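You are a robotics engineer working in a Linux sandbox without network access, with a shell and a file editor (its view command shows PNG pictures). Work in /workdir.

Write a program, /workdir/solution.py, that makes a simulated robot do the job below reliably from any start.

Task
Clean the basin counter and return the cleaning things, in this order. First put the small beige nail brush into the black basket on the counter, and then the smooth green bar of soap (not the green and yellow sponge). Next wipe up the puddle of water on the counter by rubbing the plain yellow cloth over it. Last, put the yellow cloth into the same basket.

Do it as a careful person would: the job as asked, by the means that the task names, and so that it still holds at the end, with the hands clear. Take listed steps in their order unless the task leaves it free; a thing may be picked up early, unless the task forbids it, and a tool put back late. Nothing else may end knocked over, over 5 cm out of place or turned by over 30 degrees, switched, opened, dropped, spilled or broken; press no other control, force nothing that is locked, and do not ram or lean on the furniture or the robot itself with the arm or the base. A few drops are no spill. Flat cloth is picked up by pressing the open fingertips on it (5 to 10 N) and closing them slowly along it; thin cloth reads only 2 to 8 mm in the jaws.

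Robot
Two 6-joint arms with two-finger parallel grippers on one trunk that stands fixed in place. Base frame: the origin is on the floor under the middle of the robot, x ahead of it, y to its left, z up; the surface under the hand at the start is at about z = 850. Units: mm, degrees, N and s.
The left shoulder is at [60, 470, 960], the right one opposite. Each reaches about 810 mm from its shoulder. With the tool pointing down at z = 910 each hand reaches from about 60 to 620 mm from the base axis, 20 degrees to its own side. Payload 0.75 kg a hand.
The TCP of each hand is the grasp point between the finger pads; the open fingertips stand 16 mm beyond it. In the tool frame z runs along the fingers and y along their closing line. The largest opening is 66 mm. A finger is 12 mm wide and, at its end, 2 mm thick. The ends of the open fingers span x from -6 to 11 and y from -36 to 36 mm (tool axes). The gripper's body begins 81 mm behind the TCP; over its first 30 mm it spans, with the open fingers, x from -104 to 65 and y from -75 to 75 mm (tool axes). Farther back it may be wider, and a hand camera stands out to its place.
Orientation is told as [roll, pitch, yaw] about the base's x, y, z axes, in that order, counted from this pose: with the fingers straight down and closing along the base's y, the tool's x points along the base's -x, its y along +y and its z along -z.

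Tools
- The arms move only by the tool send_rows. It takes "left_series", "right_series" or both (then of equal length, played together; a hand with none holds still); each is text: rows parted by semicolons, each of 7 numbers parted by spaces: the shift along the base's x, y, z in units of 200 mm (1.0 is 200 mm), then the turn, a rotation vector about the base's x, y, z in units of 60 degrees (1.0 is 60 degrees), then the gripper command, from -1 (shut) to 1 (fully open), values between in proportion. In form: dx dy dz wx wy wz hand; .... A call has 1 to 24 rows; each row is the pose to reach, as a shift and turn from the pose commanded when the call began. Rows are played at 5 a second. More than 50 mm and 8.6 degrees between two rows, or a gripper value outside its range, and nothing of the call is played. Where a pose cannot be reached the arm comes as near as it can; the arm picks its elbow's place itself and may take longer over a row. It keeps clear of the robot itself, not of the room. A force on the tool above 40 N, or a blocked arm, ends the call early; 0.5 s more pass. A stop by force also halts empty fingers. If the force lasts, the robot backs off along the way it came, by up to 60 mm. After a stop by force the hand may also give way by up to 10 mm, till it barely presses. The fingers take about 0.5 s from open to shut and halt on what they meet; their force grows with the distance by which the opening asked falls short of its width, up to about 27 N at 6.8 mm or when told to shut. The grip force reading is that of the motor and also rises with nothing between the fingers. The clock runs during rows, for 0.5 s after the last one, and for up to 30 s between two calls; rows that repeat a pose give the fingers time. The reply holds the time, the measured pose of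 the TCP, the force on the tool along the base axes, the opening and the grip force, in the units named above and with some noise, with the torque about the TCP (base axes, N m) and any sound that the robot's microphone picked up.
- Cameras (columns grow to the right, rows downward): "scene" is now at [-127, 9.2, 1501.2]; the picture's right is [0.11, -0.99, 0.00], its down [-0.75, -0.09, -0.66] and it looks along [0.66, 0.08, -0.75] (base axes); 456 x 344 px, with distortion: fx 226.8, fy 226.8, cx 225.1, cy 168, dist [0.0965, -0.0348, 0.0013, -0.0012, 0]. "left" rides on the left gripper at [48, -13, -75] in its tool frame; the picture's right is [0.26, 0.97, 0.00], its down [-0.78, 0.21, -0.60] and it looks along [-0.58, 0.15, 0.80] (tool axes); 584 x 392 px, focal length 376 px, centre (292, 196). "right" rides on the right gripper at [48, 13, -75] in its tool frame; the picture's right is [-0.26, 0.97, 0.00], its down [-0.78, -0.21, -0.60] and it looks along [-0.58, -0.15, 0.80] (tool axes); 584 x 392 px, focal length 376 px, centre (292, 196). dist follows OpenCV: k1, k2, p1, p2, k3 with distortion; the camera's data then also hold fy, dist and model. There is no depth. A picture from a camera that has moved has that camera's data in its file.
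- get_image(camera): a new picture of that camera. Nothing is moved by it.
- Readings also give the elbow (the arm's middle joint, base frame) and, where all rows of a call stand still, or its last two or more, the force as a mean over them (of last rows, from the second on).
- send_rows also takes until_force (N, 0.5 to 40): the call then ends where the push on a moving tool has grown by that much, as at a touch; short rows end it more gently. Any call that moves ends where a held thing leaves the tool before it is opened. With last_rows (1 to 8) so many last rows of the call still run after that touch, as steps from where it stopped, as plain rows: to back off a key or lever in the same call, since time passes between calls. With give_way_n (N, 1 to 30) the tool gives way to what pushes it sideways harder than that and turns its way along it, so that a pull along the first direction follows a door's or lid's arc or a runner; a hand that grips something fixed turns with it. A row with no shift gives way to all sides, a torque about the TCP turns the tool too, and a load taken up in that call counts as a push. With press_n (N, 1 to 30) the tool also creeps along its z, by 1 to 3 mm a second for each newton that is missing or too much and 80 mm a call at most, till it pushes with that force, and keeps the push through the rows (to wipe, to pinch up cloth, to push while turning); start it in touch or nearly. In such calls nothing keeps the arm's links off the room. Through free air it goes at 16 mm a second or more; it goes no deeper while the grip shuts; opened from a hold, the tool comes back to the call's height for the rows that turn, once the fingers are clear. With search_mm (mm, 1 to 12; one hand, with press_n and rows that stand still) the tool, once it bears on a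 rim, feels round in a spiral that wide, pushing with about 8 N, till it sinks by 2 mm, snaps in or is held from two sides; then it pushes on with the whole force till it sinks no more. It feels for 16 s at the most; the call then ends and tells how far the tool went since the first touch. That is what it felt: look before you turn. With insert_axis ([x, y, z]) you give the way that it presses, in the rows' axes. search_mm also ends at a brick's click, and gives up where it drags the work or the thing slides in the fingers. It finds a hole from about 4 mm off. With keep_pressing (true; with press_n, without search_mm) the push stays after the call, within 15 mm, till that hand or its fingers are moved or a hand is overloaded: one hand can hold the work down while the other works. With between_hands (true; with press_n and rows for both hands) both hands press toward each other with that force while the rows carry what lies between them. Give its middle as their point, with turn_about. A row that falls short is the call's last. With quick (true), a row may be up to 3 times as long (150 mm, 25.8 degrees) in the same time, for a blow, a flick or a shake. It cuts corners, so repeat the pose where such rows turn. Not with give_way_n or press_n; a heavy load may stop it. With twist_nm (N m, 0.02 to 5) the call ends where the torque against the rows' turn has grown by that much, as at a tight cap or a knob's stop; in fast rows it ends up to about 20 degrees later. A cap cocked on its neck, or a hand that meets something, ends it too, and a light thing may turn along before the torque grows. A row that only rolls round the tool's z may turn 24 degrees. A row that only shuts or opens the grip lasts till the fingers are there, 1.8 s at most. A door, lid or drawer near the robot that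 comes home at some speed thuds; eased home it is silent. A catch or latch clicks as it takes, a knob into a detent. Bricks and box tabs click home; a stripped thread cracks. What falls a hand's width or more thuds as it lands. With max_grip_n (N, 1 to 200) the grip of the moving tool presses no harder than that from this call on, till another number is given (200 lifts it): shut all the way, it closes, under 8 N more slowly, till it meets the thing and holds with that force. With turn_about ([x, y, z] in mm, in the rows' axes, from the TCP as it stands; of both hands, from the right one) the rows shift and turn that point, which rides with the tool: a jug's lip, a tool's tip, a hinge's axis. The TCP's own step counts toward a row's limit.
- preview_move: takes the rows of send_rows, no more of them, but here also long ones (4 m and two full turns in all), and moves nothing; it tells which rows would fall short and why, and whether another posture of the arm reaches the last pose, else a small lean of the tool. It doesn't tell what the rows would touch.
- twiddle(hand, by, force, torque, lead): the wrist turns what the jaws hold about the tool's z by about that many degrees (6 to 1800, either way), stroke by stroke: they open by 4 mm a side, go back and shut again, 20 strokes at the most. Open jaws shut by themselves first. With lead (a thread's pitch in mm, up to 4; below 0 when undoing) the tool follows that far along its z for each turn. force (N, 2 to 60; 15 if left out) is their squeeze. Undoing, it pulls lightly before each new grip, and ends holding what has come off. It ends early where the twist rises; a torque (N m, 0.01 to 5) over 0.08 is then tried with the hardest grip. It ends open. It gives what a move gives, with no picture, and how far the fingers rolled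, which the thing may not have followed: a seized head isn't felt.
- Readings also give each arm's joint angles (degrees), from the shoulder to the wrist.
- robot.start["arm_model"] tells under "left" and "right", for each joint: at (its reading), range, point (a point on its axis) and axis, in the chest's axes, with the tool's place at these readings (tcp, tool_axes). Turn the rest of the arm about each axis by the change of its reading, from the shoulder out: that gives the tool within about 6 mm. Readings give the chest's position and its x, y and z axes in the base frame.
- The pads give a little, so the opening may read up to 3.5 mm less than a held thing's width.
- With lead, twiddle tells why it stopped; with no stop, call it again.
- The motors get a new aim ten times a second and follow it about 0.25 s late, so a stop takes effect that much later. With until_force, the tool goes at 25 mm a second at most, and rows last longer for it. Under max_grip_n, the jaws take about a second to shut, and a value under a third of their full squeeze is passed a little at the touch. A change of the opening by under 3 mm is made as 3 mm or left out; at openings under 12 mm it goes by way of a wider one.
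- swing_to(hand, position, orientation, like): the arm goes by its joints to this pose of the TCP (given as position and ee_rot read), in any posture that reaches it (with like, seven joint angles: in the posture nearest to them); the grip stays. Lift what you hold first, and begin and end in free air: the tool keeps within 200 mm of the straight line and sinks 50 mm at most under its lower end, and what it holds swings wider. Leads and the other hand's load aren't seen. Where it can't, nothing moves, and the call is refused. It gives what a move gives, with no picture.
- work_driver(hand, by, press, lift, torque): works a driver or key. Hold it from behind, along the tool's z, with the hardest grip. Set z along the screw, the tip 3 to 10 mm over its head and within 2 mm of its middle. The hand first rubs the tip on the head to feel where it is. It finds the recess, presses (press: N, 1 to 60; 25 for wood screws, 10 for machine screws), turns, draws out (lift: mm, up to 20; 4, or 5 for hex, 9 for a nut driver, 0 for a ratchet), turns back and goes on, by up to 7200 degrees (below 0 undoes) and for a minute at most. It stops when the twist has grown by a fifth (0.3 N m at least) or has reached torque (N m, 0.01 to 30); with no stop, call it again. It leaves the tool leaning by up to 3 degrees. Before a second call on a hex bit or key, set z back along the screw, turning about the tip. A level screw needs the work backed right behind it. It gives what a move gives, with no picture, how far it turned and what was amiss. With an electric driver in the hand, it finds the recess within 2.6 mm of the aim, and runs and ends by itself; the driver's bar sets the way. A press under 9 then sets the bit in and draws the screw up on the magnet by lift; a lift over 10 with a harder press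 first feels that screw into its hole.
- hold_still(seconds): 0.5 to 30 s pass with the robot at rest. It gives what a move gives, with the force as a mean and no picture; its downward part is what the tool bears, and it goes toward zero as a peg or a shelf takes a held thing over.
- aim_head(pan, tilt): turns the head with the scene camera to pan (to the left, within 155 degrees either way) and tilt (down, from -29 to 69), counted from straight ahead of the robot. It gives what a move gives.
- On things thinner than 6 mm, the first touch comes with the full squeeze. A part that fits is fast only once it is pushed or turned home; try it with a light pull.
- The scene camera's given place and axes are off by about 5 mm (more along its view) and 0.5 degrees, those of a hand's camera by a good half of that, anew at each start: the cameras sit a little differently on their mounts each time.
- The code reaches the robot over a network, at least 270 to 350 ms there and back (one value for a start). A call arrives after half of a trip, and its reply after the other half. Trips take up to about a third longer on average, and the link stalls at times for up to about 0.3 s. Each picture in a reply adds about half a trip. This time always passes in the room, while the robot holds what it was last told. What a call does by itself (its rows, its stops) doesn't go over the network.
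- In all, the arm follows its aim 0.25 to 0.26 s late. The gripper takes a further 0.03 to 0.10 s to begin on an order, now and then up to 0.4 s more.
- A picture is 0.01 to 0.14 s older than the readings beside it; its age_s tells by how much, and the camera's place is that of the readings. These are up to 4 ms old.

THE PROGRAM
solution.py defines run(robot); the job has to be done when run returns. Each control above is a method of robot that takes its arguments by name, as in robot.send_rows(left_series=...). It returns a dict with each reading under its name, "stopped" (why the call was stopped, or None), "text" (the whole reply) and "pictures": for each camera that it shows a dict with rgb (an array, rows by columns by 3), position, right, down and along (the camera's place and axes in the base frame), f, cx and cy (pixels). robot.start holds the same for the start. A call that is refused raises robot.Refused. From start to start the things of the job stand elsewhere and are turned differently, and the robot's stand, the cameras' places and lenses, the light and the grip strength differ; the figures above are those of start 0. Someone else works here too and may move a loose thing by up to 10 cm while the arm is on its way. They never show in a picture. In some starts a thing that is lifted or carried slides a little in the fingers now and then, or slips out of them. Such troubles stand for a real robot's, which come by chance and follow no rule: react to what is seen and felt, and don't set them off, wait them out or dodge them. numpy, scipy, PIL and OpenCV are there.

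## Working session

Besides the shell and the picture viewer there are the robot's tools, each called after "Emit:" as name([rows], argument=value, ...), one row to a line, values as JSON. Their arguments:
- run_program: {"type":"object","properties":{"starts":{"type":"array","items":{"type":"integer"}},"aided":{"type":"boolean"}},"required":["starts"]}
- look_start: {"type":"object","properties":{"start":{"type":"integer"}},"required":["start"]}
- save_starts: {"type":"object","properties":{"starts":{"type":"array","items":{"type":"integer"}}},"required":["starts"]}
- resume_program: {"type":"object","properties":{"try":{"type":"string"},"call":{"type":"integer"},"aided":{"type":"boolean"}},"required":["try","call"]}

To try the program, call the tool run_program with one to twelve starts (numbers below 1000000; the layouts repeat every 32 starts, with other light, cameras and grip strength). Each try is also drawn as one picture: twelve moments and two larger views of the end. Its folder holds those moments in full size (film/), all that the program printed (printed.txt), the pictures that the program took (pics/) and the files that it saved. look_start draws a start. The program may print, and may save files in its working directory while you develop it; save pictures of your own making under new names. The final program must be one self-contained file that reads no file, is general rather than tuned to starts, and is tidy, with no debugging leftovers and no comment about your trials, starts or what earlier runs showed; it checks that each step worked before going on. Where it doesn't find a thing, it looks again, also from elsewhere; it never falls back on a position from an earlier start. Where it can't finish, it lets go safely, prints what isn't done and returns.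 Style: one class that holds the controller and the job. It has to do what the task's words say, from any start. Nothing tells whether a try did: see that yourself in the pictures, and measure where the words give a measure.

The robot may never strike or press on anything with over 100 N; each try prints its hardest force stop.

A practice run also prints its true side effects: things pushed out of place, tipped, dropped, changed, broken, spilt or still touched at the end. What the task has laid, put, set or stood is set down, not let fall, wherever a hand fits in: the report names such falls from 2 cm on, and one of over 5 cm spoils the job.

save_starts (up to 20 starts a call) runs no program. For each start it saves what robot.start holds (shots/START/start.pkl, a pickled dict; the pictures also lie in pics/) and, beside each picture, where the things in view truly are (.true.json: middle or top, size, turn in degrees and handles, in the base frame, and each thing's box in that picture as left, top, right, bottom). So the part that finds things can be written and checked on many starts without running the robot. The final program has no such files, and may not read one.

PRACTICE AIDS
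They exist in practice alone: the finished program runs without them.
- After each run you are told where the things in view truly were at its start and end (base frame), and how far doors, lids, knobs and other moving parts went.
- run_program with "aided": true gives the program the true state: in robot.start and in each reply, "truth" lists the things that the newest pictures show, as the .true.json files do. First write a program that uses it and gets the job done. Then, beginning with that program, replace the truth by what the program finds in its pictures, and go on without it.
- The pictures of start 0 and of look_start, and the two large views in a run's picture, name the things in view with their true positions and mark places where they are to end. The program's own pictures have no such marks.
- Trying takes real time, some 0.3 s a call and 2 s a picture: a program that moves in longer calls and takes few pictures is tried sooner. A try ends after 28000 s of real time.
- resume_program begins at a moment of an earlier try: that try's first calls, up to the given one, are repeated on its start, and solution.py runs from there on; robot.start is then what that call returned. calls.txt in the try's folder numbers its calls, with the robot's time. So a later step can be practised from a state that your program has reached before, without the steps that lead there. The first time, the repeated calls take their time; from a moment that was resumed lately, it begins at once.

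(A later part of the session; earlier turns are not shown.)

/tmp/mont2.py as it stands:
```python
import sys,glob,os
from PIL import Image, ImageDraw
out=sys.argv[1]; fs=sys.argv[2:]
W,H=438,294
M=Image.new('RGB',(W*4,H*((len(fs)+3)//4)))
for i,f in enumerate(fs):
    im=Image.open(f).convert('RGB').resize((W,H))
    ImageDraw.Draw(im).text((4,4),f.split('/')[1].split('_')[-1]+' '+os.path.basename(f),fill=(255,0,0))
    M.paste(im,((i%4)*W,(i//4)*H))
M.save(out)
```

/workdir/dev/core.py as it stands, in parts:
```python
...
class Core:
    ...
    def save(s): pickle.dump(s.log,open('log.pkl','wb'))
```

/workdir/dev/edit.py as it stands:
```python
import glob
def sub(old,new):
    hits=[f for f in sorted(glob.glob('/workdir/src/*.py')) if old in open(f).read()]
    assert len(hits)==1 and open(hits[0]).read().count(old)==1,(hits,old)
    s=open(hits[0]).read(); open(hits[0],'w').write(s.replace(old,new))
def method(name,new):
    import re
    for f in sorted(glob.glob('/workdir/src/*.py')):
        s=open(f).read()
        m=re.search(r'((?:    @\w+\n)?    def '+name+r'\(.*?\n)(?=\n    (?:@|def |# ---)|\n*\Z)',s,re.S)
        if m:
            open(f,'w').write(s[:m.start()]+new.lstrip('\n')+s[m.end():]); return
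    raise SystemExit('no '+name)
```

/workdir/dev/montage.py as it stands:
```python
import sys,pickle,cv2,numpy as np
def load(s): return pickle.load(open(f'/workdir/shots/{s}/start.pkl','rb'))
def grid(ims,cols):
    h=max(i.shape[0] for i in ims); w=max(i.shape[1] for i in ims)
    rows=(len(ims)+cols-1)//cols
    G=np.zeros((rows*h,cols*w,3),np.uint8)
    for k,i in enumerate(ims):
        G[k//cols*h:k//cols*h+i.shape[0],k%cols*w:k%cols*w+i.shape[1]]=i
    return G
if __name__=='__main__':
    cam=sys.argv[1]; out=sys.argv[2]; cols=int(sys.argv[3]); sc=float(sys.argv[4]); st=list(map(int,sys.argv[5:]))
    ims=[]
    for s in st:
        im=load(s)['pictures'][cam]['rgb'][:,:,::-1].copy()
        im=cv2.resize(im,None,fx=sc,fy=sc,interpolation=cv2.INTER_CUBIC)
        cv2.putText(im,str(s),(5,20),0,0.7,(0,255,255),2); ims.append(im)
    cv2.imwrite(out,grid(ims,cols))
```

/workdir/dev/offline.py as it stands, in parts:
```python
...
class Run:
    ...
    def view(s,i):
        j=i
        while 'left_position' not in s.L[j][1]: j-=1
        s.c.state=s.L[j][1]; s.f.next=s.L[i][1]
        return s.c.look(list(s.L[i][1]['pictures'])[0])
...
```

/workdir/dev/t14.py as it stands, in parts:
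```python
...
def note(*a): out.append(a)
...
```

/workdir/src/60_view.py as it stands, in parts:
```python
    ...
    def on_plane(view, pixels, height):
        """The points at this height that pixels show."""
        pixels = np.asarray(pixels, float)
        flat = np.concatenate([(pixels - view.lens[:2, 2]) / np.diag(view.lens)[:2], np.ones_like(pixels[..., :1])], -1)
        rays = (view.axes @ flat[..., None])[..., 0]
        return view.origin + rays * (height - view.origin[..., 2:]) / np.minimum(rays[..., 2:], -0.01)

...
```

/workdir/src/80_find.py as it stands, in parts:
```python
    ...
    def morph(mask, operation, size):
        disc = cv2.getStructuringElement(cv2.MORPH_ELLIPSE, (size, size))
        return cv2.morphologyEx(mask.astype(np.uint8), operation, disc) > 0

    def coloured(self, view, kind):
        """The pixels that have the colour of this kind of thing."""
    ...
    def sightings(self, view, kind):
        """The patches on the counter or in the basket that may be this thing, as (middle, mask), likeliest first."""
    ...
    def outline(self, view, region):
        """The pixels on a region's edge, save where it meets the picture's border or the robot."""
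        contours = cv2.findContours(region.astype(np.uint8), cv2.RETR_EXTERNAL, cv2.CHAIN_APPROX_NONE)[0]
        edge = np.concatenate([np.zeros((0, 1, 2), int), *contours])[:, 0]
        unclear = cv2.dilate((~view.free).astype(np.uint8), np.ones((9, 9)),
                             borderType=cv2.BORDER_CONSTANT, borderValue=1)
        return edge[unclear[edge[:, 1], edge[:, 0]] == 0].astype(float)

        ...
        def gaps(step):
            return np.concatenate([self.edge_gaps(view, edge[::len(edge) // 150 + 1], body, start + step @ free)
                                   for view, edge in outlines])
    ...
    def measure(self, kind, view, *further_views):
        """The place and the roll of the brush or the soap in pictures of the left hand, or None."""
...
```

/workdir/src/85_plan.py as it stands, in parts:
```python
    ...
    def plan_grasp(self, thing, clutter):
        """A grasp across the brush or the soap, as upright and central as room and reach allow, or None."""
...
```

Emit:
run_program(starts=[112,124,125,126,127,128,129,130,131,144], aided=false)

```text
start 112: the program ran to its end; ended at 360 s after 166 calls; force stops 0; side effects: none; picture: runs/034_start112/film.png
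truly, at the start (base frame, mm): nail brush middle [420.0, 554.0, 867.0], turned -104.0 degrees; bar of soap middle [672.0, 289.0, 865.0], turned -172.0 degrees; yellow duster middle [417.0, 318.0, 865.0], its own corners [[361.0, 311.0, 851.0], [428.0, 320.0, 851.0], [545.0, 297.0, 852.0], [392.0, 418.0, 852.0]], 42% lying open; cleaning basket middle [490.0, 763.0, 923.0], turned -176.0 degrees; sponge middle [580.0, 420.0, 866.0]
truly, at the end (base frame, mm): nail brush middle [438.0, 791.0, 871.0], turned -87.0 degrees; cleaning basket top [490.0, 763.0, 854.0], turned -176.0 degrees; bar of soap middle [510.0, 773.0, 869.0], turned -85.0 degrees; yellow duster middle [485.0, 752.0, 888.0], its own corners [[446.0, 727.0, 855.0], [497.0, 786.0, 890.0], [553.0, 734.0, 862.0], [458.0, 796.0, 889.0]], 23% lying open; cleaning basket middle [490.0, 763.0, 923.0], turned -176.0 degrees; checked cloth middle [625.0, 758.0, 871.0], its own corners [[561.0, 657.0, 867.0], [561.0, 864.0, 855.0], [599.0, 848.0, 859.0], [586.0, 650.0, 904.0]], 43% lying open; sponge middle [580.0, 420.0, 866.0]
truly, parts that move: top left drawer slides from 0 (shut) to 420 (open) mm: 0 at the start, 0 to 0 on the way, 0 at the end; fan switch turns from 8 (shut) to -8 (open) degrees: 8 at the start, 8 to 8 on the way, 8 at the end; mirror light switch turns from 8 (shut) to -8 (open) degrees: -8 at the start, -8 to -8 on the way, -8 at the end; room light switch turns from 8 (shut) to -8 (open) degrees: -8 at the start, -8 to -8 on the way, -8 at the end; basin tap turns from 0 (shut) to 90 (open) degrees: 0 at the start, 0 to 0 on the way, 0 at the end; washer water valve turns from 0 (shut) to 90 (open) degrees: -0 at the start, -0 to -0 on the way, -0 at the end; left cupboard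 door turns from 0 (shut) to 100 (open) degrees: 0 at the start, 0 to 0 on the way, 0 at the end
All done.

start 124: the program ran to its end; ended at 347 s after 163 calls; force stops 0; side effects: none; picture: runs/034_start124/film.png
truly, at the start (base frame, mm): nail brush middle [417.0, 392.0, 867.0], turned 82.0 degrees; bar of soap middle [596.0, 277.0, 865.0], turned 171.0 degrees; yellow duster middle [416.0, 268.0, 866.0], its own corners [[361.0, 261.0, 851.0], [428.0, 270.0, 851.0], [545.0, 247.0, 852.0], [389.0, 350.0, 880.0]], 41% lying open; cleaning basket middle [426.0, 639.0, 923.0], turned 179.0 degrees
truly, at the end (base frame, mm): nail brush middle [373.0, 617.0, 871.0], turned -91.0 degrees; bar of soap middle [442.0, 624.0, 869.0], turned -92.0 degrees; yellow duster middle [424.0, 619.0, 889.0], its own corners [[351.0, 606.0, 888.0], [426.0, 619.0, 884.0], [473.0, 638.0, 855.0], [390.0, 670.0, 858.0]], 25% lying open; cleaning basket middle [426.0, 639.0, 923.0], turned 179.0 degrees; checked cloth middle [560.0, 622.0, 871.0], its own corners [[487.0, 527.0, 867.0], [507.0, 734.0, 855.0], [542.0, 715.0, 859.0], [512.0, 519.0, 904.0]], 43% lying open
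truly, parts that move: top left drawer slides from 0 (shut) to 420 (open) mm: 0 at the start, 0 to 0 on the way, 0 at the end; fan switch turns from 8 (shut) to -8 (open) degrees: 8 at the start, 8 to 8 on the way, 8 at the end; mirror light switch turns from 8 (shut) to -8 (open) degrees: -8 at the start, -8 to -8 on the way, -8 at the end; room light switch turns from 8 (shut) to -8 (open) degrees: -8 at the start, -8 to -8 on the way, -8 at the end; left cupboard door turns from 0 (shut) to 100 (open) degrees: 0 at the start, 0 to 0 on the way, 0 at the end
All done.

start 125: the program ran to its end; ended at 369 s after 179 calls; force stops 1, the hardest at 40 N; side effects: none; picture: runs/034_start125/film.png
truly, at the start (base frame, mm): nail brush middle [421.0, 413.0, 867.0], turned 169.0 degrees; bar of soap middle [628.0, 232.0, 865.0], turned 11.0 degrees; yellow duster middle [417.0, 268.0, 865.0], its own corners [[361.0, 261.0, 851.0], [428.0, 270.0, 851.0], [545.0, 247.0, 852.0], [392.0, 368.0, 852.0]], 42% lying open; cleaning basket middle [442.0, 618.0, 923.0], turned 0.0 degrees; checked cloth middle [308.0, 632.0, 870.0], its own corners [[379.0, 728.0, 866.0], [364.0, 521.0, 855.0], [328.0, 540.0, 858.0], [354.0, 737.0, 904.0]], 44% lying open; sponge middle [580.0, 370.0, 866.0]
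truly, at the end (base frame, mm): nail brush middle [489.0, 591.0, 871.0], turned -87.0 degrees; cleaning basket top [442.0, 618.0, 854.0], turned 0.0 degrees; bar of soap middle [415.0, 605.0, 869.0], turned 89.0 degrees; yellow duster middle [433.0, 615.0, 890.0], its own corners [[388.0, 571.0, 855.0], [460.0, 632.0, 855.0], [480.0, 648.0, 862.0], [376.0, 662.0, 855.0]], 23% lying open; cleaning basket middle [442.0, 618.0, 923.0], turned 0.0 degrees; checked cloth middle [308.0, 632.0, 870.0], its own corners [[379.0, 728.0, 866.0], [364.0, 521.0, 855.0], [328.0, 540.0, 858.0], [354.0, 737.0, 904.0]], 44% lying open
truly, parts that move: top left drawer slides from 0 (shut) to 420 (open) mm: 0 at the start, 0 to 0 on the way, 0 at the end; fan switch turns from 8 (shut) to -8 (open) degrees: 8 at the start, 8 to 8 on the way, 8 at the end; mirror light switch turns from 8 (shut) to -8 (open) degrees: -8 at the start, -8 to -8 on the way, -8 at the end; basin tap turns from 0 (shut) to 90 (open) degrees: 0 at the start, 0 to 0 on the way, 0 at the end; room light switch turns from 8 (shut) to -8 (open) degrees: -8 at the start, -8 to -8 on the way, -8 at the end; left cupboard door turns from 0 (shut) to 100 (open) degrees: 0 at the start, 0 to 0 on the way, 0 at the end
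Mishap: the fingers missed the soap.
All done.

start 126: the program ran to its end; ended at 323 s after 158 calls; force stops 0; side effects: none; picture: runs/034_start126/film.png
truly, at the start (base frame, mm): nail brush middle [306.0, 390.0, 867.0], turned 134.0 degrees; bar of soap middle [679.0, 267.0, 865.0], turned -13.0 degrees; yellow duster middle [417.0, 268.0, 865.0], its own corners [[361.0, 261.0, 851.0], [428.0, 270.0, 851.0], [545.0, 247.0, 852.0], [392.0, 368.0, 852.0]], 42% lying open; cleaning basket middle [493.0, 641.0, 923.0], turned 162.0 degrees; sponge middle [580.0, 370.0, 866.0]
truly, at the end (base frame, mm): nail brush middle [444.0, 649.0, 871.0], turned -109.0 degrees; cleaning basket top [492.0, 641.0, 854.0], turned 162.0 degrees; bar of soap middle [522.0, 650.0, 869.0], turned 68.0 degrees; yellow duster middle [472.0, 637.0, 892.0], its own corners [[422.0, 630.0, 855.0], [470.0, 648.0, 873.0], [520.0, 606.0, 873.0], [456.0, 657.0, 892.0]], 20% lying open; cleaning basket middle [492.0, 641.0, 923.0], turned 162.0 degrees; checked cloth middle [616.0, 586.0, 871.0], its own corners [[519.0, 516.0, 867.0], [597.0, 708.0, 855.0], [626.0, 679.0, 858.0], [540.0, 500.0, 904.0]], 44% lying open; sponge middle [580.0, 370.0, 866.0]
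truly, parts that move: glass spray trigger turns from 0 (shut) to 20 (open) degrees: -0 at the start, -0 to -0 on the way, -0 at the end; top left drawer slides from 0 (shut) to 420 (open) mm: 0 at the start, 0 to 0 on the way, 0 at the end; fan switch turns from 8 (shut) to -8 (open) degrees: 8 at the start, 8 to 8 on the way, 8 at the end; mirror light switch turns from 8 (shut) to -8 (open) degrees: -8 at the start, -8 to -8 on the way, -8 at the end; room light switch turns from 8 (shut) to -8 (open) degrees: -8 at the start, -8 to -8 on the way, -8 at the end; basin tap turns from 0 (shut) to 90 (open) degrees: 0 at the start, 0 to 0 on the way, 0 at the end; washer water valve turns from 0 (shut) to 90 (open) degrees: -0 at the start, -0 to -0 on the way, -0 at the end; left cupboard door turns from 0 (shut) to 100 (open) degrees: 0 at the start, 0 to 0 on the way, 0 at the end
All done.

start 127: the program ran to its end; ended at 346 s after 163 calls; force stops 0; side effects: none; picture: runs/034_start127/film.png
truly, at the start (base frame, mm): nail brush middle [236.0, 422.0, 867.0], turned 76.0 degrees; bar of soap middle [552.0, 261.0, 865.0], turned 56.0 degrees; yellow duster middle [367.0, 268.0, 865.0], its own corners [[311.0, 261.0, 851.0], [378.0, 270.0, 851.0], [495.0, 247.0, 852.0], [342.0, 368.0, 852.0]], 42% lying open; cleaning basket middle [449.0, 683.0, 923.0], turned -24.0 degrees; sponge middle [530.0, 370.0, 866.0]
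truly, at the end (base frame, mm): nail brush middle [480.0, 639.0, 871.0], turned 67.0 degrees; bar of soap middle [422.0, 681.0, 869.0], turned 65.0 degrees; yellow duster middle [444.0, 665.0, 890.0], its own corners [[450.0, 624.0, 880.0], [400.0, 657.0, 883.0], [467.0, 655.0, 871.0], [393.0, 707.0, 875.0]], 22% lying open; cleaning basket middle [449.0, 683.0, 923.0], turned -24.0 degrees; checked cloth middle [332.0, 750.0, 870.0], its own corners [[436.0, 810.0, 870.0], [339.0, 626.0, 855.0], [313.0, 659.0, 857.0], [416.0, 827.0, 905.0]], 44% lying open; sponge middle [530.0, 370.0, 866.0]
truly, parts that move: top left drawer slides from 0 (shut) to 420 (open) mm: 0 at the start, 0 to 0 on the way, 0 at the end; washer water valve turns from 0 (shut) to 90 (open) degrees: -0 at the start, -0 to -0 on the way, -0 at the end; fan switch turns from 8 (shut) to -8 (open) degrees: 8 at the start, 8 to 8 on the way, 8 at the end; mirror light switch turns from 8 (shut) to -8 (open) degrees: -8 at the start, -8 to -8 on the way, -8 at the end; room light switch turns from 8 (shut) to -8 (open) degrees: -8 at the start, -8 to -8 on the way, -8 at the end; left cupboard door turns from 0 (shut) to 100 (open) degrees: 0 at the start, 0 to 0 on the way, 0 at the end
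All done.

start 128: the program ran to its end; ended at 335 s after 158 calls; force stops 0; side effects: none; picture: runs/034_start128/film.png
truly, at the start (base frame, mm): nail brush middle [363.0, 419.0, 867.0], turned -179.0 degrees; bar of soap middle [643.0, 248.0, 865.0], turned -154.0 degrees; yellow duster middle [417.0, 268.0, 865.0], its own corners [[361.0, 261.0, 851.0], [428.0, 270.0, 851.0], [545.0, 247.0, 852.0], [392.0, 368.0, 852.0]], 42% lying open; cleaning basket middle [423.0, 671.0, 923.0], turned -20.0 degrees; sponge middle [580.0, 370.0, 866.0]
truly, at the end (base frame, mm): nail brush middle [461.0, 630.0, 871.0], turned -111.0 degrees; bar of soap middle [412.0, 700.0, 869.0], turned -111.0 degrees; yellow duster middle [417.0, 640.0, 878.0], its own corners [[448.0, 574.0, 858.0], [404.0, 647.0, 856.0], [454.0, 653.0, 855.0], [406.0, 635.0, 859.0]], 19% lying open; cleaning basket middle [423.0, 671.0, 923.0], turned -20.0 degrees; checked cloth middle [302.0, 730.0, 871.0], its own corners [[401.0, 797.0, 867.0], [316.0, 608.0, 855.0], [288.0, 638.0, 858.0], [381.0, 813.0, 904.0]], 44% lying open
truly, parts that move: top left drawer slides from 0 (shut) to 420 (open) mm: 0 at the start, 0 to 0 on the way, 0 at the end; glass spray trigger turns from 0 (shut) to 20 (open) degrees: -0 at the start, -0 to -0 on the way, -0 at the end; fan switch turns from 8 (shut) to -8 (open) degrees: 8 at the start, 8 to 8 on the way, 8 at the end; mirror light switch turns from 8 (shut) to -8 (open) degrees: -8 at the start, -8 to -8 on the way, -8 at the end; room light switch turns from 8 (shut) to -8 (open) degrees: -8 at the start, -8 to -8 on the way, -8 at the end; basin tap turns from 0 (shut) to 90 (open) degrees: 0 at the start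, 0 to 0 on the way, 0 at the end; left cupboard door turns from 0 (shut) to 100 (open) degrees: 0 at the start, 0 to 0 on the way, 0 at the end
All done.

start 129: the program ran to its end; ended at 382 s after 179 calls; force stops 0; side effects: sponge tipped; soap tipped; sponge was pushed out of place; picture: runs/034_start129/film.png
truly, at the start (base frame, mm): nail brush middle [335.0, 462.0, 867.0], turned 151.0 degrees; cleaning basket top [418.0, 663.0, 854.0], turned 177.0 degrees; bar of soap middle [584.0, 293.0, 865.0], turned -134.0 degrees; yellow duster middle [367.0, 318.0, 865.0], its own corners [[311.0, 311.0, 851.0], [378.0, 320.0, 851.0], [495.0, 297.0, 852.0], [342.0, 418.0, 852.0]], 42% lying open; cleaning basket middle [418.0, 663.0, 923.0], turned 177.0 degrees; sponge middle [530.0, 420.0, 866.0]
truly, at the end (base frame, mm): nail brush middle [353.0, 651.0, 871.0], turned 179.0 degrees; bar of soap middle [435.0, 671.0, 869.0], turned -96.0 degrees; yellow duster middle [409.0, 662.0, 887.0], its own corners [[345.0, 631.0, 857.0], [411.0, 671.0, 882.0], [461.0, 646.0, 876.0], [386.0, 728.0, 855.0]], 26% lying open; cleaning basket middle [418.0, 663.0, 923.0], turned 177.0 degrees; sponge middle [528.0, 400.0, 883.0]; checked cloth middle [551.0, 643.0, 871.0], its own corners [[476.0, 550.0, 867.0], [501.0, 755.0, 855.0], [536.0, 735.0, 859.0], [500.0, 540.0, 904.0]], 44% lying open
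truly, parts that move: top left drawer slides from 0 (shut) to 420 (open) mm: 0 at the start, 0 to 0 on the way, 0 at the end; fan switch turns from 8 (shut) to -8 (open) degrees: 8 at the start, 8 to 8 on the way, 8 at the end; mirror light switch turns from 8 (shut) to -8 (open) degrees: -8 at the start, -8 to -8 on the way, -8 at the end; room light switch turns from 8 (shut) to -8 (open) degrees: -8 at the start, -8 to -8 on the way, -8 at the end; basin tap turns from 0 (shut) to 90 (open) degrees: 0 at the start, 0 to 0 on the way, 0 at the end; left cupboard door turns from 0 (shut) to 100 (open) degrees: 0 at the start, 0 to 0 on the way, 0 at the end
Mishap: a move was stopped (stopped in row 13 (left hand): the held thing left the tool; the commanded pose is now the measured one).
All done.

start 130: the program ran to its end; ended at 342 s after 156 calls; force stops 0; side effects: none; picture: runs/034_start130/film.png
truly, at the start (base frame, mm): nail brush middle [397.0, 395.0, 867.0], turned -96.0 degrees; cleaning basket top [396.0, 630.0, 854.0], turned -168.0 degrees; bar of soap middle [526.0, 235.0, 865.0], turned -90.0 degrees; yellow duster middle [367.0, 267.0, 865.0], its own corners [[311.0, 262.0, 851.0], [378.0, 271.0, 851.0], [495.0, 247.0, 852.0], [341.0, 362.0, 851.0]], 41% lying open; cleaning basket middle [396.0, 630.0, 923.0], turned -168.0 degrees; sponge middle [530.0, 370.0, 866.0]
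truly, at the end (base frame, mm): nail brush middle [350.0, 597.0, 871.0], turned 102.0 degrees; cleaning basket top [396.0, 630.0, 854.0], turned -168.0 degrees; bar of soap middle [421.0, 589.0, 869.0], turned 104.0 degrees; yellow duster middle [382.0, 624.0, 889.0], its own corners [[326.0, 561.0, 863.0], [387.0, 633.0, 855.0], [435.0, 631.0, 863.0], [380.0, 646.0, 856.0]], 20% lying open; cleaning basket middle [396.0, 630.0, 923.0], turned -168.0 degrees; checked cloth middle [530.0, 646.0, 871.0], its own corners [[482.0, 536.0, 867.0], [451.0, 741.0, 855.0], [490.0, 730.0, 859.0], [508.0, 533.0, 905.0]], 44% lying open; sponge middle [530.0, 370.0, 866.0]
truly, parts that move: top left drawer slides from 0 (shut) to 420 (open) mm: 0 at the start, 0 to 0 on the way, 0 at the end; fan switch turns from 8 (shut) to -8 (open) degrees: 8 at the start, 8 to 8 on the way, 8 at the end; mirror light switch turns from 8 (shut) to -8 (open) degrees: -8 at the start, -8 to -8 on the way, -8 at the end; room light switch turns from 8 (shut) to -8 (open) degrees: -8 at the start, -8 to -8 on the way, -8 at the end; left cupboard door turns from 0 (shut) to 100 (open) degrees: 0 at the start, 0 to 0 on the way, 0 at the end
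All done.

start 131: the program ran to its end; ended at 338 s after 158 calls; force stops 0; side effects: none; picture: runs/034_start131/film.png
truly, at the start (base frame, mm): nail brush middle [277.0, 393.0, 867.0], turned 67.0 degrees; bar of soap middle [620.0, 258.0, 865.0], turned 105.0 degrees; yellow duster middle [417.0, 268.0, 865.0], its own corners [[361.0, 261.0, 851.0], [428.0, 270.0, 851.0], [545.0, 247.0, 852.0], [392.0, 368.0, 852.0]], 42% lying open; cleaning basket middle [498.0, 652.0, 923.0], turned 169.0 degrees; sponge middle [580.0, 370.0, 866.0]
truly, at the end (base frame, mm): nail brush middle [446.0, 638.0, 871.0], turned 78.0 degrees; cleaning basket top [498.0, 652.0, 854.0], turned 169.0 degrees; bar of soap middle [526.0, 692.0, 869.0], turned -100.0 degrees; yellow duster middle [480.0, 658.0, 883.0], its own corners [[477.0, 655.0, 855.0], [487.0, 702.0, 855.0], [450.0, 664.0, 889.0], [446.0, 657.0, 904.0]], 18% lying open; cleaning basket middle [498.0, 652.0, 923.0], turned 169.0 degrees; checked cloth middle [627.0, 613.0, 871.0], its own corners [[539.0, 532.0, 867.0], [593.0, 732.0, 855.0], [624.0, 706.0, 858.0], [562.0, 518.0, 905.0]], 44% lying open; sponge middle [580.0, 370.0, 866.0]
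truly, parts that move: top left drawer slides from 0 (shut) to 420 (open) mm: 0 at the start, 0 to 0 on the way, 0 at the end; fan switch turns from 8 (shut) to -8 (open) degrees: 8 at the start, 8 to 8 on the way, 8 at the end; mirror light switch turns from 8 (shut) to -8 (open) degrees: -8 at the start, -8 to -8 on the way, -8 at the end; room light switch turns from 8 (shut) to -8 (open) degrees: -8 at the start, -8 to -8 on the way, -8 at the end; washer water valve turns from 0 (shut) to 90 (open) degrees: -0 at the start, -0 to -0 on the way, -0 at the end; left cupboard door turns from 0 (shut) to 100 (open) degrees: 0 at the start, 0 to 0 on the way, 0 at the end
All done.

start 144: the program ran to its end; ended at 329 s after 155 calls; force stops 0; side effects: none; picture: runs/034_start144/film.png
truly, at the start (base frame, mm): nail brush middle [420.0, 554.0, 867.0], turned -104.0 degrees; bar of soap middle [672.0, 289.0, 865.0], turned -172.0 degrees; yellow duster middle [417.0, 318.0, 865.0], its own corners [[361.0, 311.0, 851.0], [428.0, 320.0, 851.0], [545.0, 297.0, 852.0], [392.0, 418.0, 852.0]], 42% lying open; cleaning basket middle [490.0, 763.0, 923.0], turned -176.0 degrees; sponge middle [580.0, 420.0, 866.0]
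truly, at the end (base frame, mm): nail brush middle [439.0, 787.0, 871.0], turned -87.0 degrees; bar of soap middle [517.0, 740.0, 869.0], turned -91.0 degrees; yellow duster middle [481.0, 755.0, 889.0], its own corners [[437.0, 738.0, 861.0], [469.0, 754.0, 855.0], [536.0, 778.0, 879.0], [429.0, 764.0, 891.0]], 21% lying open; cleaning basket middle [490.0, 763.0, 923.0], turned -176.0 degrees; checked cloth middle [625.0, 758.0, 871.0], its own corners [[561.0, 657.0, 867.0], [561.0, 864.0, 855.0], [599.0, 848.0, 859.0], [586.0, 650.0, 904.0]], 43% lying open; sponge middle [580.0, 420.0, 866.0]
truly, parts that move: top left drawer slides from 0 (shut) to 420 (open) mm: 0 at the start, 0 to 0 on the way, 0 at the end; fan switch turns from 8 (shut) to -8 (open) degrees: 8 at the start, 8 to 8 on the way, 8 at the end; mirror light switch turns from 8 (shut) to -8 (open) degrees: -8 at the start, -8 to -8 on the way, -8 at the end; room light switch turns from 8 (shut) to -8 (open) degrees: -8 at the start, -8 to -8 on the way, -8 at the end; basin tap turns from 0 (shut) to 90 (open) degrees: 0 at the start, 0 to 0 on the way, 0 at the end; washer water valve turns from 0 (shut) to 90 (open) degrees: -0 at the start, -0 to -0 on the way, -0 at the end; left cupboard door turns from 0 (shut) to 100 (open) degrees: 0 at the start, 0 to 0 on the way, 0 at the end
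All done.
```

```bash
cd /workdir; n=$(grep -n MISHAP runs/034_start129/moves.txt | head -1 | cut -d: -f1); sed -n "$((n-16)),$((n+3))p" runs/034_start129/moves.txt | cut -c1-230; echo; n=$(grep -n MISHAP runs/034_start125/moves.txt | head -1 | cut -d: -f1); sed -n "$((n-15)),$((n))p" runs/034_start125/moves.txt | cut -c1-250; ls runs/034_start129/pics/*.png | xargs -n1 basename | sed -n '22,36p' | tr '\n' ' '
```

```text
   # 72 ease [-0.2  0.  -7.7] lag 4.8 push 4.4
73 go<ease l 135.8 [582.5, 290.7, 920.5] [4.6, -11.5, 45.3] F [3.9, -1.9, 5.8] w 66.0 0.1 q3 49.1   
   # 73 ease [-0.7  0.2 -2.2] lag 7.0 push 5.5
   # 74 measure again [598.1 282.8 850.   45. ] 1.0 436
75 go<ease l 138.3 [583.4, 291.4, 910.1] [4.9, -11.6, 45.1] F [4.1, -2.4, 5.6] w 66.0 0.0 q3 50.3   
   # 75 ease [ -0.1  -0.2 -39.7] lag 0.5 push 5.3
76 go<ease l 140.2 [583.7, 291.6, 899.5] [4.9, -11.3, 45.0] F [4.3, -2.1, 5.0] w 66.0 0.1 q3 51.4   
   # 76 ease [  1.4  -0.3 -29.2] lag 1.0 push 4.7
77 go<ease l 142.1 [585.8, 294.8, 888.7] [4.8, -11.0, 45.0] F [3.5, -2.4, 6.0] w 66.0 0.1 q3 52.2   
   # 77 ease [ -0.6   0.4 -17.9] lag 0.8 push 5.8
78 go<ease l 143.9 [587.7, 295.2, 877.9] [4.9, -11.0, 44.8] F [4.1, -3.0, 6.3] w 66.0 0.1 q3 52.6   
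   # 78 ease [-0.3 -0.7 -7. ] lag 0.8 push 6.1
79 go<ease l 145.8 [587.3, 296.0, 870.5] [4.9, -11.1, 44.5] F [4.0, -2.5, 5.9] w 66.0 0.1 q3 53.8   
   # 79 ease [0.7 0.1 0.3] lag 0.5 push 5.6
80 press_and_shut<pick l 151.7 [587.7, 296.4, 869.0] [4.7, -11.5, 44.4] F [-9.0, 4.0, 3.6] w 53.0 24.9 q3 54.6 {'press_n': 3}  
81 go<back_out l 155.5 [565.1, 274.9, 1031.8] [3.6, -11.9, 46.4] F [14.4, -6.8, 7.4] w 0.0 19.1 q3 24.7  stopped in row 13 (left hand): the held thing left the tool; the commanded pose is now the ['stopped in row 13 (left hand): t
   # 81 MISHAP RuntimeError('a move was stopped (stopped in row 13 (left hand): the held thing left the tool; the commanded pose is now the measured one)')
82 set_jaws<let_go l 157.9 [564.1, 275.2, 1027.9] [4.0, -11.8, 46.3] F [8.5, -4.0, 4.1] w 66.0 0.1 q3 27.0   
84 go<inspect_basket l 162.8 [305.3, 572.8, 1194.1] [2.2, 4.6, 31.3] F [0.5, -0.4, -9.0] w 66.0 0.0 q3 73.9   
   # 85 basket [(450, [435.1, 653.4, 850.0, -3.9]), (437, [435.4, 654.0, 850.0, 176.4])]

74 go<come_in l 136.1 [601.1, 229.9, 936.2] [0.8, -18.4, 7.4] F [-2.7, 1.1, 5.1] w 66.0 0.1 q3 53.3   
75 go<ease l 137.9 [604.4, 233.3, 925.5] [0.6, -17.9, 8.0] F [-12.9, 6.3, 1.3] w 66.0 0.1 q3 53.2   
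   # 75 ease [  1.3   1.8 -12.4] lag 0.0 push 5.2
76 go<ease l 139.9 [609.7, 232.2, 912.0] [0.7, -17.7, 8.0] F [-12.2, 5.6, 0.9] w 66.0 0.0 q3 52.3   
   # 76 ease [ 1.2 -0.2  2. ] lag 0.0 push 4.6
   # 77 measure again [634.1 237.2 850.   10. ] 1.0 476
78 go<ease l 142.2 [615.5, 232.3, 907.1] [0.1, -19.0, 7.8] F [3.8, -3.0, 6.4] w 66.0 0.0 q3 52.6   
   # 78 ease [ -2.6  -1.3 -39.5] lag 4.6 push 4.9
79 go<ease l 144.0 [616.0, 234.3, 893.0] [0.7, -18.1, 7.6] F [-11.7, 4.7, 2.0] w 66.0 0.0 q3 52.8   
   # 79 ease [  1.4   0.6 -25.9] lag 1.9 push 5.5
80 go<ease l 145.9 [619.1, 235.8, 881.3] [0.8, -17.8, 7.7] F [-23.4, 10.5, -0.6] w 66.0 0.1 q3 52.4   
   # 80 ease [  2.3   1.5 -13.7] lag 0.8 push 6.7
81 go<ease l 147.9 [625.5, 235.2, 869.4] [0.7, -17.9, 7.7] F [-23.2, 10.2, 0.7] w 66.0 0.1 q3 50.9   
   # 81 ease [ 0.6 -0.2 -0.4] lag 1.2 push 7.9
82 press_and_shut<pick l 150.2 [628.8, 234.0, 866.9] [0.7, -18.3, 6.8] F [9.2, -4.2, 4.2] w 64.6 0.0 q3 50.0 {'press_n': 3} stopped in row 8 (left hand): the force on the tool passed its limit at 40 N (the readings ['stops so far: 1, the hardest at 4
   # 82 MISHAP RuntimeError('the fingers missed the soap')
049_left.png 062_scene.png 079_left.png 080_scene.png 081_scene.png 083_left.png 092_left.png 103_scene.png 105_left.png 106_scene.png 107_scene.png 109_left.png 111_left.png 118_left.png 132_scene.png 
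```

```bash
cd /workdir; R=runs/034_start129/pics; python3 /tmp/mont2.py /tmp/m5.png $R/083_left.png $R/092_left.png $R/111_left.png $R/118_left.png; grep -E '# [0-9]+ (measure|grasp)' runs/034_start129/moves.txt | cut -c1-220; sed -n 45,135p src/85_plan.py
```

```text
   # 35 measure brush ([350.2, 454.8, 850.0, -29.7], 0) 1.0 231 0
   # 40 measure again [350.8 454.5 850.  -29. ] 1.0 482
   # 67 measure soap ([598.3, 282.7, 850.0, 45.9], 0) 1.0 231 0
   # 74 measure again [598.1 282.8 850.   45. ] 1.0 436
   # 91 measure soap ([530.5, 345.7, 850.0, -6.1], 0) 0.93 267 0
   # 97 measure again [531.  346.2 850.   -5.3] 1.0 419
        reach = np.linalg.norm(wrists - self.shoulder, axis=2).max(axis=0)
        costs = costs + 0.02 * np.maximum(reach - self.WRIST_REACH + 25, 0) ** 2
        for tcp, axes in self.blocked:
            costs += 25 * ((np.linalg.norm(tcps - tcp, axis=1) < 40) & ((frames * axes).sum(axis=(1, 2)) > 2.85))
        order = np.argsort(costs)
        order = order[reach[order] < self.WRIST_REACH]
        wall, clutter = self.basket_points(), clutter[np.linalg.norm(clutter - tcps.mean(axis=0), axis=1) < 150]
        if onward is not None:
            wall = np.r_[wall, wall - onward]
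        best, least = None, 1e6
        for first in range(0, len(order), 200):
            batch = order[first:first + 200]
            if costs[batch[0]] >= least:
                break
            poses = tcps[batch], frames[batch]
            room = np.minimum(self.gaps(*poses, wall, self.FINGERS, openings[batch]),
                              self.gaps(*poses, wall, self.BODY))
            totals = (costs[batch] + np.where(room > 7, 0.15 * np.maximum(22 - room, 0) ** 2, np.inf)
                      + 3 * np.maximum(6 - self.gaps(*poses, clutter, self.PAD, openings[batch]), 0)
                      + 5 * np.maximum(8 - self.gaps(*poses, clutter[::3] + [0, 0, 18], self.BODY), 0))
            for total, i in sorted(zip(totals, batch))[:15]:
                if total < least and all(self.posture(tcp, frames[i]) is not None for tcp in (tcps[i], starts[i])):
                    best, least = i, total
                    self._room = room[batch == i]  # DEV
        self.note("chosen", best is not None and (tcps[best].round(1).tolist(), Rotation.from_matrix(frames[best] @ self.DOWN).as_euler("xyz", degrees=True).round().tolist(), "room", self._room.round().tolist(), "open", round(openings[best]), "reach", round(reach[best]), "cost", round(least)))
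        return best

    def straight_from(self, place):
        """The height from which the hand has to come down straight: near the basket, from above its rim."""
        return self.CARRY if self.in_basket(place, -90) else place[2] + 85

    def twist_cost(self, headings, point):
        """A mild dislike of headings that wind the wrist far round."""
        return 8 * (np.abs((headings - self.bearing(point) + 180) % 360 - 180) / 100) ** 4

    def plan_grasp(self, thing, clutter):
        """A grasp across the brush or the soap, as upright and central as room and reach allow, or None."""
        place, (body, solid) = thing.place, self.rolled(thing.kind, thing.roll)
        body = body - [0, 0, solid[:, 2].mean()]
        most_roll, most_shift = self.MOST_ROLL[thing.kind], self.MOST_SHIFT[thing.kind]
        half_turn, skew, pitch, roll, shift = np.transpose(list(product(
            (0, 180), range(-14, 15, 7), range(-40, 41, 5), range(-most_roll, most_roll + 1, 4),
            range(-most_shift, most_shift + 1, 7))))
        closing = self.attitude(half_turn + skew, pitch, roll)[:, :, 1]
        across = closing[:, 1:] @ body[:, 1:].T
        openings = np.minimum(np.ptp(across, axis=1) + 18 * np.abs(closing[:, 0]) + 16, self.OPENING)
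        middles = np.outer(shift, [1, 0, 0]) + closing * (across.min(axis=1) + across.max(axis=1))[:, None] / 2
        middles = self.placed(middles + [0, 0, solid[:, 2].mean()], place)
        headings = place[3] + half_turn + skew
        frames = self.attitude(headings, pitch, roll)
        depth = np.minimum((middles[:, 2] + self.fingertip_height(frames, openings) - place[2]) / -frames[:, 2, 2], 5.0)
        tcps = middles + depth[:, None] * frames[:, :, 2]
        costs = (1.8 / most_roll * roll ** 2 + 0.01 * pitch ** 2 + 0.07 * skew ** 2 + 0.03 * shift ** 2
                 + self.twist_cost(headings, place))
        i = self.choose(tcps, frames, openings, costs, self.straight_from(place), clutter)
        if i is None:
            return None
        held = (body - [shift[i], 0, 0]) @ self.attitude(half_turn[i], pitch[i]) - [0, 0, depth[i]]
        return SimpleNamespace(tcp=tcps[i], axes=frames[i], opening=openings[i], pitch=pitch[i], held=held,
                               on_ground=depth[i] < 5)

    def plan_nudge(self, thing, clutter):
        """A pose of the shut fingertips behind a thing, and a push that takes it along the basket's wall."""
        place, length = thing.place, self.rolled(thing.kind, thing.roll)[0][:, 0].max()
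        wall = self.placed(self.rings(self.BASKET_WALL[:1], 200), self.basket)
        along, to_wall = self.turn([0, 0, place[3]]).T[:2]
        along = along * np.sign(along @ [1, -0.4, 0])
        to_wall = to_wall * np.sign(to_wall @ (wall[np.linalg.norm(wall - place[:3], axis=1).argmin()] - place[:3]))
        headings, pitch, roll, aside = np.transpose(list(product(
            range(-180, 180, 15), range(-40, 41, 5), range(-40, 41, 5), (0, 6, 12))))
        frames = self.attitude(headings, pitch, roll)
        for forward in (along, -along):
            tcps = place[:3] - (length + 18) * forward + np.outer(aside, to_wall) + [0, 0, 8] - 16 * frames[:, :, 2]
            costs = (0.01 * (pitch ** 2 + roll ** 2) - 3 * aside + self.twist_cost(headings, place)
                     + 400 * np.maximum(-frames[:, :, 2] @ forward, 0))
            i = self.choose(tcps, frames, 0.0, costs, self.CARRY, clutter, 80 * forward)
            if i is not None:
                return tcps[i], frames[i], 80 * forward
        raise RuntimeError(f"the hand cannot get at the {thing.kind}")

    def plan_pinch(self, view):
        """A pose of the open fingertips on the cloth, near its middle."""
        mask = self.sightings(view, "cloth")[0][1]
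        spots = np.argwhere(mask[::4, ::4]) * 4
        points = self.on_plane(view, spots[:, ::-1], self.TOP + 10)
        inside = cv2.distanceTransform(self.morph(mask, cv2.MORPH_CLOSE, 15).astype(np.uint8), cv2.DIST_L2, 3)
        merits = np.minimum(inside[tuple(spots.T)], 36) - 0.4 * np.linalg.norm(points - points.mean(axis=0), axis=1)
        best = [np.argmax(merits), *np.argsort(-merits)[np.linspace(10, len(merits) / 2, 7).astype(int)]]
        spot, headings, pitch, roll = np.transpose(list(product(
            best, range(-180, 180, 15), range(-20, 21, 10), (-8, 0, 8))))
        frames = self.attitude(headings, pitch, roll)
```

View /tmp/m5.png

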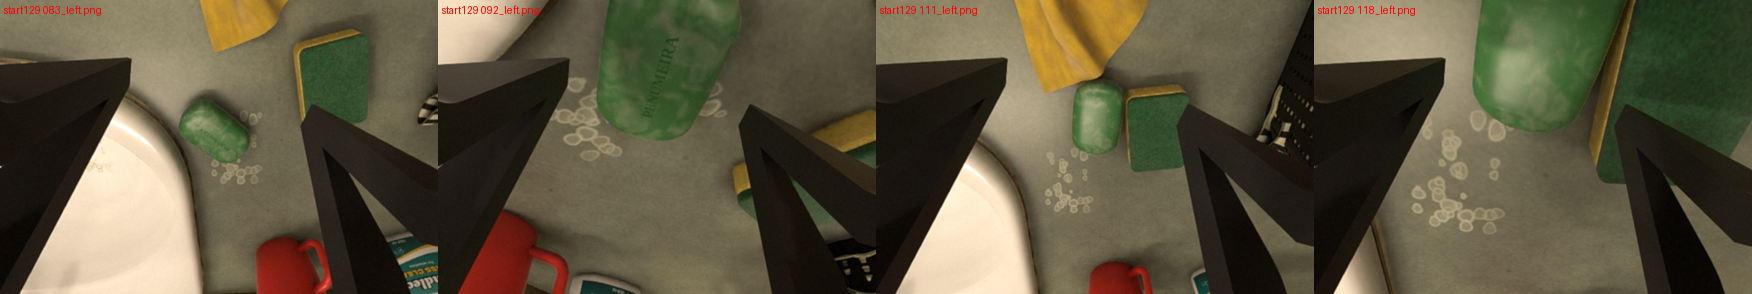

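```bash
cd /workdir; awk '($1>=91 && $1<=108) || ($1=="#" && $2>=91 && $2<=108)' runs/034_start129/moves.txt | grep -v '# [0-9]* ease' | cut -c1-175; R=runs/034_start129/pics; python3 - <<'E'
from PIL import Image
import glob
R='/workdir/runs/034_start129/pics/'
fs=[R+'107_scene.png',R+'132_scene.png']+sorted(glob.glob(R+'1[3-9]*_left.png'))[1:3]
print(fs)
M=Image.new('RGB',(1752,294))
for i,f in enumerate(fs):
    im=Image.open(f).convert('RGB')
    if 'scene' in f: im=im.crop((190,100,300,174))
    M.paste(im.resize((438,294),Image.LANCZOS),(438*i,0))
M.save('/tmp/m5.png')
E
grep -n "force stops\|stopped in" runs/*/moves.txt | grep -v "held thing" | cut -c1-150 | tail -12
```

```text
   # 91 measure soap ([530.5, 345.7, 850.0, -6.1], 0) 0.93 267 0
   # 91 chosen ([544.5, 344.2, 866.0], [0.0, 0.0, -6.0], 'room', [93.0], 'open', 66, 'reach', 530, 'cost', 15)
   # 91 cloth gap 31.8
92 go<come_in l 174.1 [533.4, 354.2, 1049.4] [3.3, 3.8, -6.3] F [-25.3, 5.8, -12.1] w 66.0 0.1 q3 45.4   
93 go<come_in l 176.7 [531.8, 356.6, 942.3] [3.4, 3.7, -6.7] F [3.0, -1.6, 4.1] w 66.0 0.0 q3 68.6   
94 go<ease l 178.6 [532.5, 356.9, 934.6] [3.3, 3.1, -6.7] F [2.7, -1.7, 6.9] w 66.0 0.1 q3 70.1   
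95 go<ease l 180.5 [532.6, 357.3, 924.5] [3.3, 3.4, -6.8] F [3.4, -1.9, 7.1] w 66.0 0.0 q3 70.9   
96 go<ease l 182.4 [531.7, 357.5, 916.1] [3.3, 3.5, -6.8] F [1.9, -0.2, 5.7] w 66.0 0.1 q3 72.3   
   # 97 measure again [531.  346.2 850.   -5.3] 1.0 419
98 go<ease l 184.8 [533.0, 356.7, 905.4] [3.2, 3.6, -7.3] F [2.4, -0.5, 6.1] w 66.0 0.0 q3 72.7   
99 go<ease l 186.7 [532.8, 356.6, 894.7] [3.1, 3.6, -7.4] F [2.5, -1.1, 5.7] w 66.0 0.0 q3 73.9   
100 go<ease l 188.8 [532.5, 357.9, 885.4] [3.3, 3.3, -7.0] F [3.9, -1.2, 7.3] w 65.7 0.1 q3 75.1   
101 go<ease l 190.7 [533.1, 356.2, 876.2] [3.3, 3.2, -7.1] F [3.4, -3.0, 9.0] w 65.7 0.0 q3 75.8   
102 go<ease l 192.5 [531.9, 354.8, 870.5] [2.9, 3.2, -7.4] F [4.7, -3.4, 9.9] w 65.7 0.1 q3 76.5   
103 press_and_shut<pick l 197.4 [531.8, 355.4, 869.6] [3.1, 3.3, -7.2] F [-9.4, 1.9, 7.4] w 52.4 25.6 q3 76.5 {'press_n': 3}  
104 go<back_out l 201.0 [533.6, 357.3, 1024.5] [3.8, 6.3, -5.7] F [-6.0, 1.0, -10.5] w 52.4 25.9 q3 48.6   
105 go<back_out l 202.8 [535.2, 356.1, 1046.8] [3.2, 3.9, -5.4] F [-1.0, 1.1, -9.6] w 52.4 25.4 q3 45.5   
   # 105 chosen ([456.7, 676.0, 886.1], [0.0, -20.0, 86.0], 'room', [21.0], 'open', 66, 'reach', 484, 'cost', 14)
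106 go<set_in_basket l 207.8 [437.2, 621.0, 1063.8] [6.6, -24.4, 83.6] F [19.0, 1.8, 4.4] w 52.4 26.5 q3 83.8   
107 go<set_in_basket l 209.4 [435.4, 623.9, 1053.3] [5.2, -22.2, 85.7] F [18.2, 2.4, 4.5] w 52.4 25.8 q3 85.4   
   # 108 basket change 0 2760
['/workdir/runs/034_start129/pics/107_scene.png', '/workdir/runs/034_start129/pics/132_scene.png', '/workdir/runs/034_start129/pics/152_left.png', '/workdir/runs/034_start129/pics/159_left.png']
runs/012_start0/moves.txt:99:   # 100 ease [-13.4  -4.   23.1] stopped in row 4 (left hand): the force on the tool changed by as much as was asked; th
runs/012_start0/moves.txt:100:101 ease<pick l 195.0 [624.7, 245.7, 895.0] [-4.1, -23.4, 27.0] F [-9.1, 3.8, -2.5] w 66.0 0.2 q3 56.3 {'until_force': 1
runs/012_start0/moves.txt:101:   # 101 ease [-14.   -4.   22.3] stopped in row 2 (left hand): the force on the tool changed by as much as was asked; t
runs/012_start0/moves.txt:118:117 ease<pick l 225.7 [623.6, 249.5, 888.9] [-3.3, -22.9, 26.8] F [3.0, -0.4, -2.8] w 66.0 0.1 q3 56.7 {'until_force': 1
runs/012_start0/moves.txt:119:   # 117 ease [-14.9  -0.4  16.1] stopped in row 4 (left hand): the force on the tool changed by as much as was asked; t
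runs/012_start0/moves.txt:120:118 ease<pick l 227.2 [623.2, 249.7, 889.4] [-3.1, -23.0, 26.8] F [15.8, -7.6, 3.0] w 66.0 0.0 q3 56.7 {'until_force': 1
runs/012_start0/moves.txt:121:   # 118 ease [-15.3  -0.2  16.6] stopped in row 3 (left hand): the force on the tool changed by as much as was asked; t
runs/029_start50/moves.txt:47:52 go<ease l 94.7 [392.4, 394.2, 919.9] [0.2, -2.5, 1.2] F [-7.4, 1.0, 1.4] w 32.3 30.2 q3 116.2  stopped in row 4 (left
runs/029_start50/moves.txt:48:   # 52 MISHAP RuntimeError('a move was stopped (stopped in row 4 (left hand): the force on the tool passed its limit at
runs/029_start50/moves.txt:90:84 go<ease l 163.0 [390.2, 395.4, 920.2] [0.3, -2.1, -0.3] F [-7.9, 2.2, -0.1] w 32.5 31.5 q3 116.3  stopped in row 6 (l
runs/029_start50/moves.txt:91:   # 84 MISHAP RuntimeError('a move was stopped (stopped in row 6 (left hand): the force on the tool passed its limit at
runs/034_start125/moves.txt:92:82 press_and_shut<pick l 150.2 [628.8, 234.0, 866.9] [0.7, -18.3, 6.8] F [9.2, -4.2, 4.2] w 64.6 0.0 q3 50.0 {'press_n'
```

View /tmp/m5.png

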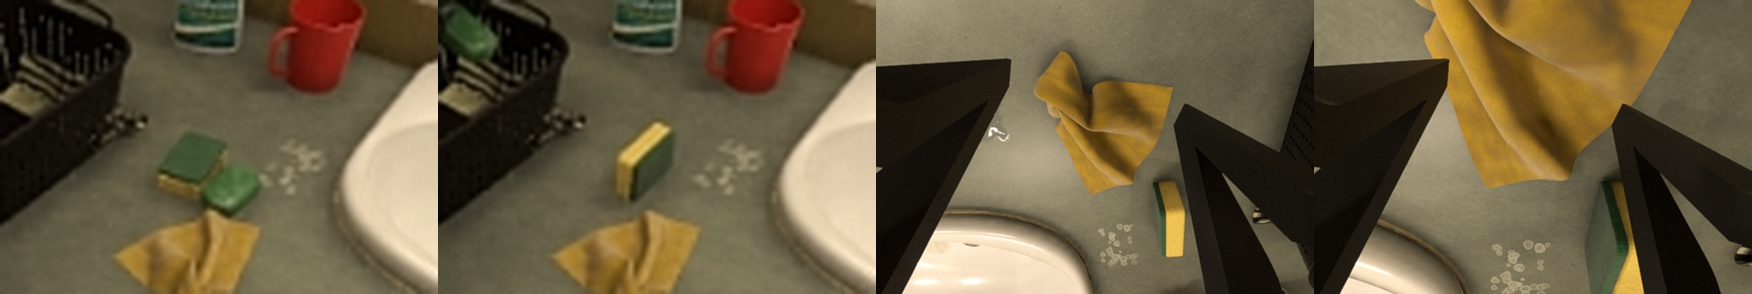

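```bash
cd /workdir/dev; cat > e42.py <<'E'
from edit import *
method('clutter','''
    def clutter(self, view, *kinds):
        """Points of the things that a view shows besides these, at a height where they would hinder the fingers."""
        others = np.any([self.coloured(view, other) for other in self.AREAS], axis=0)
        for kind in kinds:
            for _, mask in self.sightings(view, kind)[:1]:
                others &= ~self.morph(mask, cv2.MORPH_DILATE, 7)
        others = self.morph(others, cv2.MORPH_OPEN, 5)
        spots = np.r_[np.argwhere(others[::7, ::7])[:, ::-1] * 7, self.outline(view, others)[::4]]
        return self.on_plane(view, spots, self.TOP + 18)
''')
method('catches_cloth','''
    def fingertip_room(self, grasp, points):
        """How near the fingertips of a grasp come down to any of these points."""
        return self.gaps(grasp.tcp[None], grasp.axes[None], points, self.PAD, np.array([grasp.opening]))[0]

    def catches_cloth(self, view, grasp):
        """Whether a fingertip of this grasp would come down on the cloth."""
        for _, mask in self.sightings(view, "cloth")[:1]:
            cloth = self.on_plane(view, np.argwhere(mask[::3, ::3])[:, ::-1] * 3, self.TOP + 12)
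            self.note("cloth gap", round(self.fingertip_room(grasp, cloth), 1))
            return self.fingertip_room(grasp, cloth) < 1.5
        return False
''')
E
python e42.py; cat > t45.py <<'E'
from offline import *
ds=[d for p in ('034_*','02[2-9]_*','030_*') for d in sorted(glob.glob('/workdir/runs/'+p)) if os.path.exists(d+'/state.pkl')]
seen=set(); k=0
import re
for d in ds:
    n=int(d.split('start')[-1])
    if n in seen: continue
    try: r=Run(d)
    except Exception as e: continue
    if not r.L[1][0].startswith('survey') or r.st['basket'] is None: continue
    seen.add(n); k+=1
    if k%2!=int(sys.argv[1]): continue
    c=r.c; c.basket=r.st['basket']; c.wet=np.zeros((0,3))
    for m in re.finditer(r'# (\d+) measure (soap|brush) \(',open(d+'/moves.txt').read()):
        i,kind=int(m[1]),m[2]; v=r.view(i); th=c.measure(kind,v)
        if th is None or not c.sightings(v,kind): continue
        g=c.plan_grasp(th,c.clutter(v,kind))
        if g is None: continue
        room=c.fingertip_room(g,c.clutter(v,kind,'cloth'))
        print(n,i,kind,round(float(room),1),'cloth',c.catches_cloth(v,g),len(c.sightings(v,'cloth')),flush=True)
E
export OMP_NUM_THREADS=1; (timeout 560 python t45.py 0 > a.txt 2>&1 & timeout 560 python t45.py 1 > b.txt 2>&1; wait); cat a.txt b.txt | wc -l; cat a.txt b.txt | sort -k4 -n | head -14; grep -l "state.pkl\|errors *=" e3*.py drop*.py | head; tail -n 12 e35.py | cut -c1-200
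```

```text
130
129 91 soap 0.0 cloth False 1
42 109 soap 3.8 cloth False 0
57 97 soap 6.0 cloth False 0
62 62 brush 6.1 cloth False 1
63 51 brush 8.6 cloth False 1
39 48 brush 10.5 cloth False 0
63 60 brush 12.5 cloth False 1
50 59 brush 13.5 cloth False 0
50 45 brush 17.1 cloth False 0
39 119 soap 17.7 cloth False 0
61 54 brush 19.9 cloth True 1
127 46 brush 20.2 cloth False 0
124 73 soap 21.1 cloth False 1
48 46 brush 23.0 cloth False 0
''')
sub('''        free = (view.rgb.sum(axis=2) > 0).astype(np.uint8) if view.camera == "scene" else \\
            np.ones(view.rgb.shape[:2], np.uint8)
        if view.camera == "scene":
            free = cv2.morphologyEx(free, cv2.MORPH_CLOSE, np.ones((5, 5)))
''','''        if view.camera == "scene":
            free = cv2.morphologyEx((view.rgb.sum(axis=2) > 0).astype(np.uint8), cv2.MORPH_CLOSE, np.ones((5, 5)))
''')
sub('''        else:
            for outline, shift in zip(self.FINGER_OUTLINES''','''        else:
            free = np.ones(view.rgb.shape[:2], np.uint8)
            for outline, shift in zip(self.FINGER_OUTLINES''')
```

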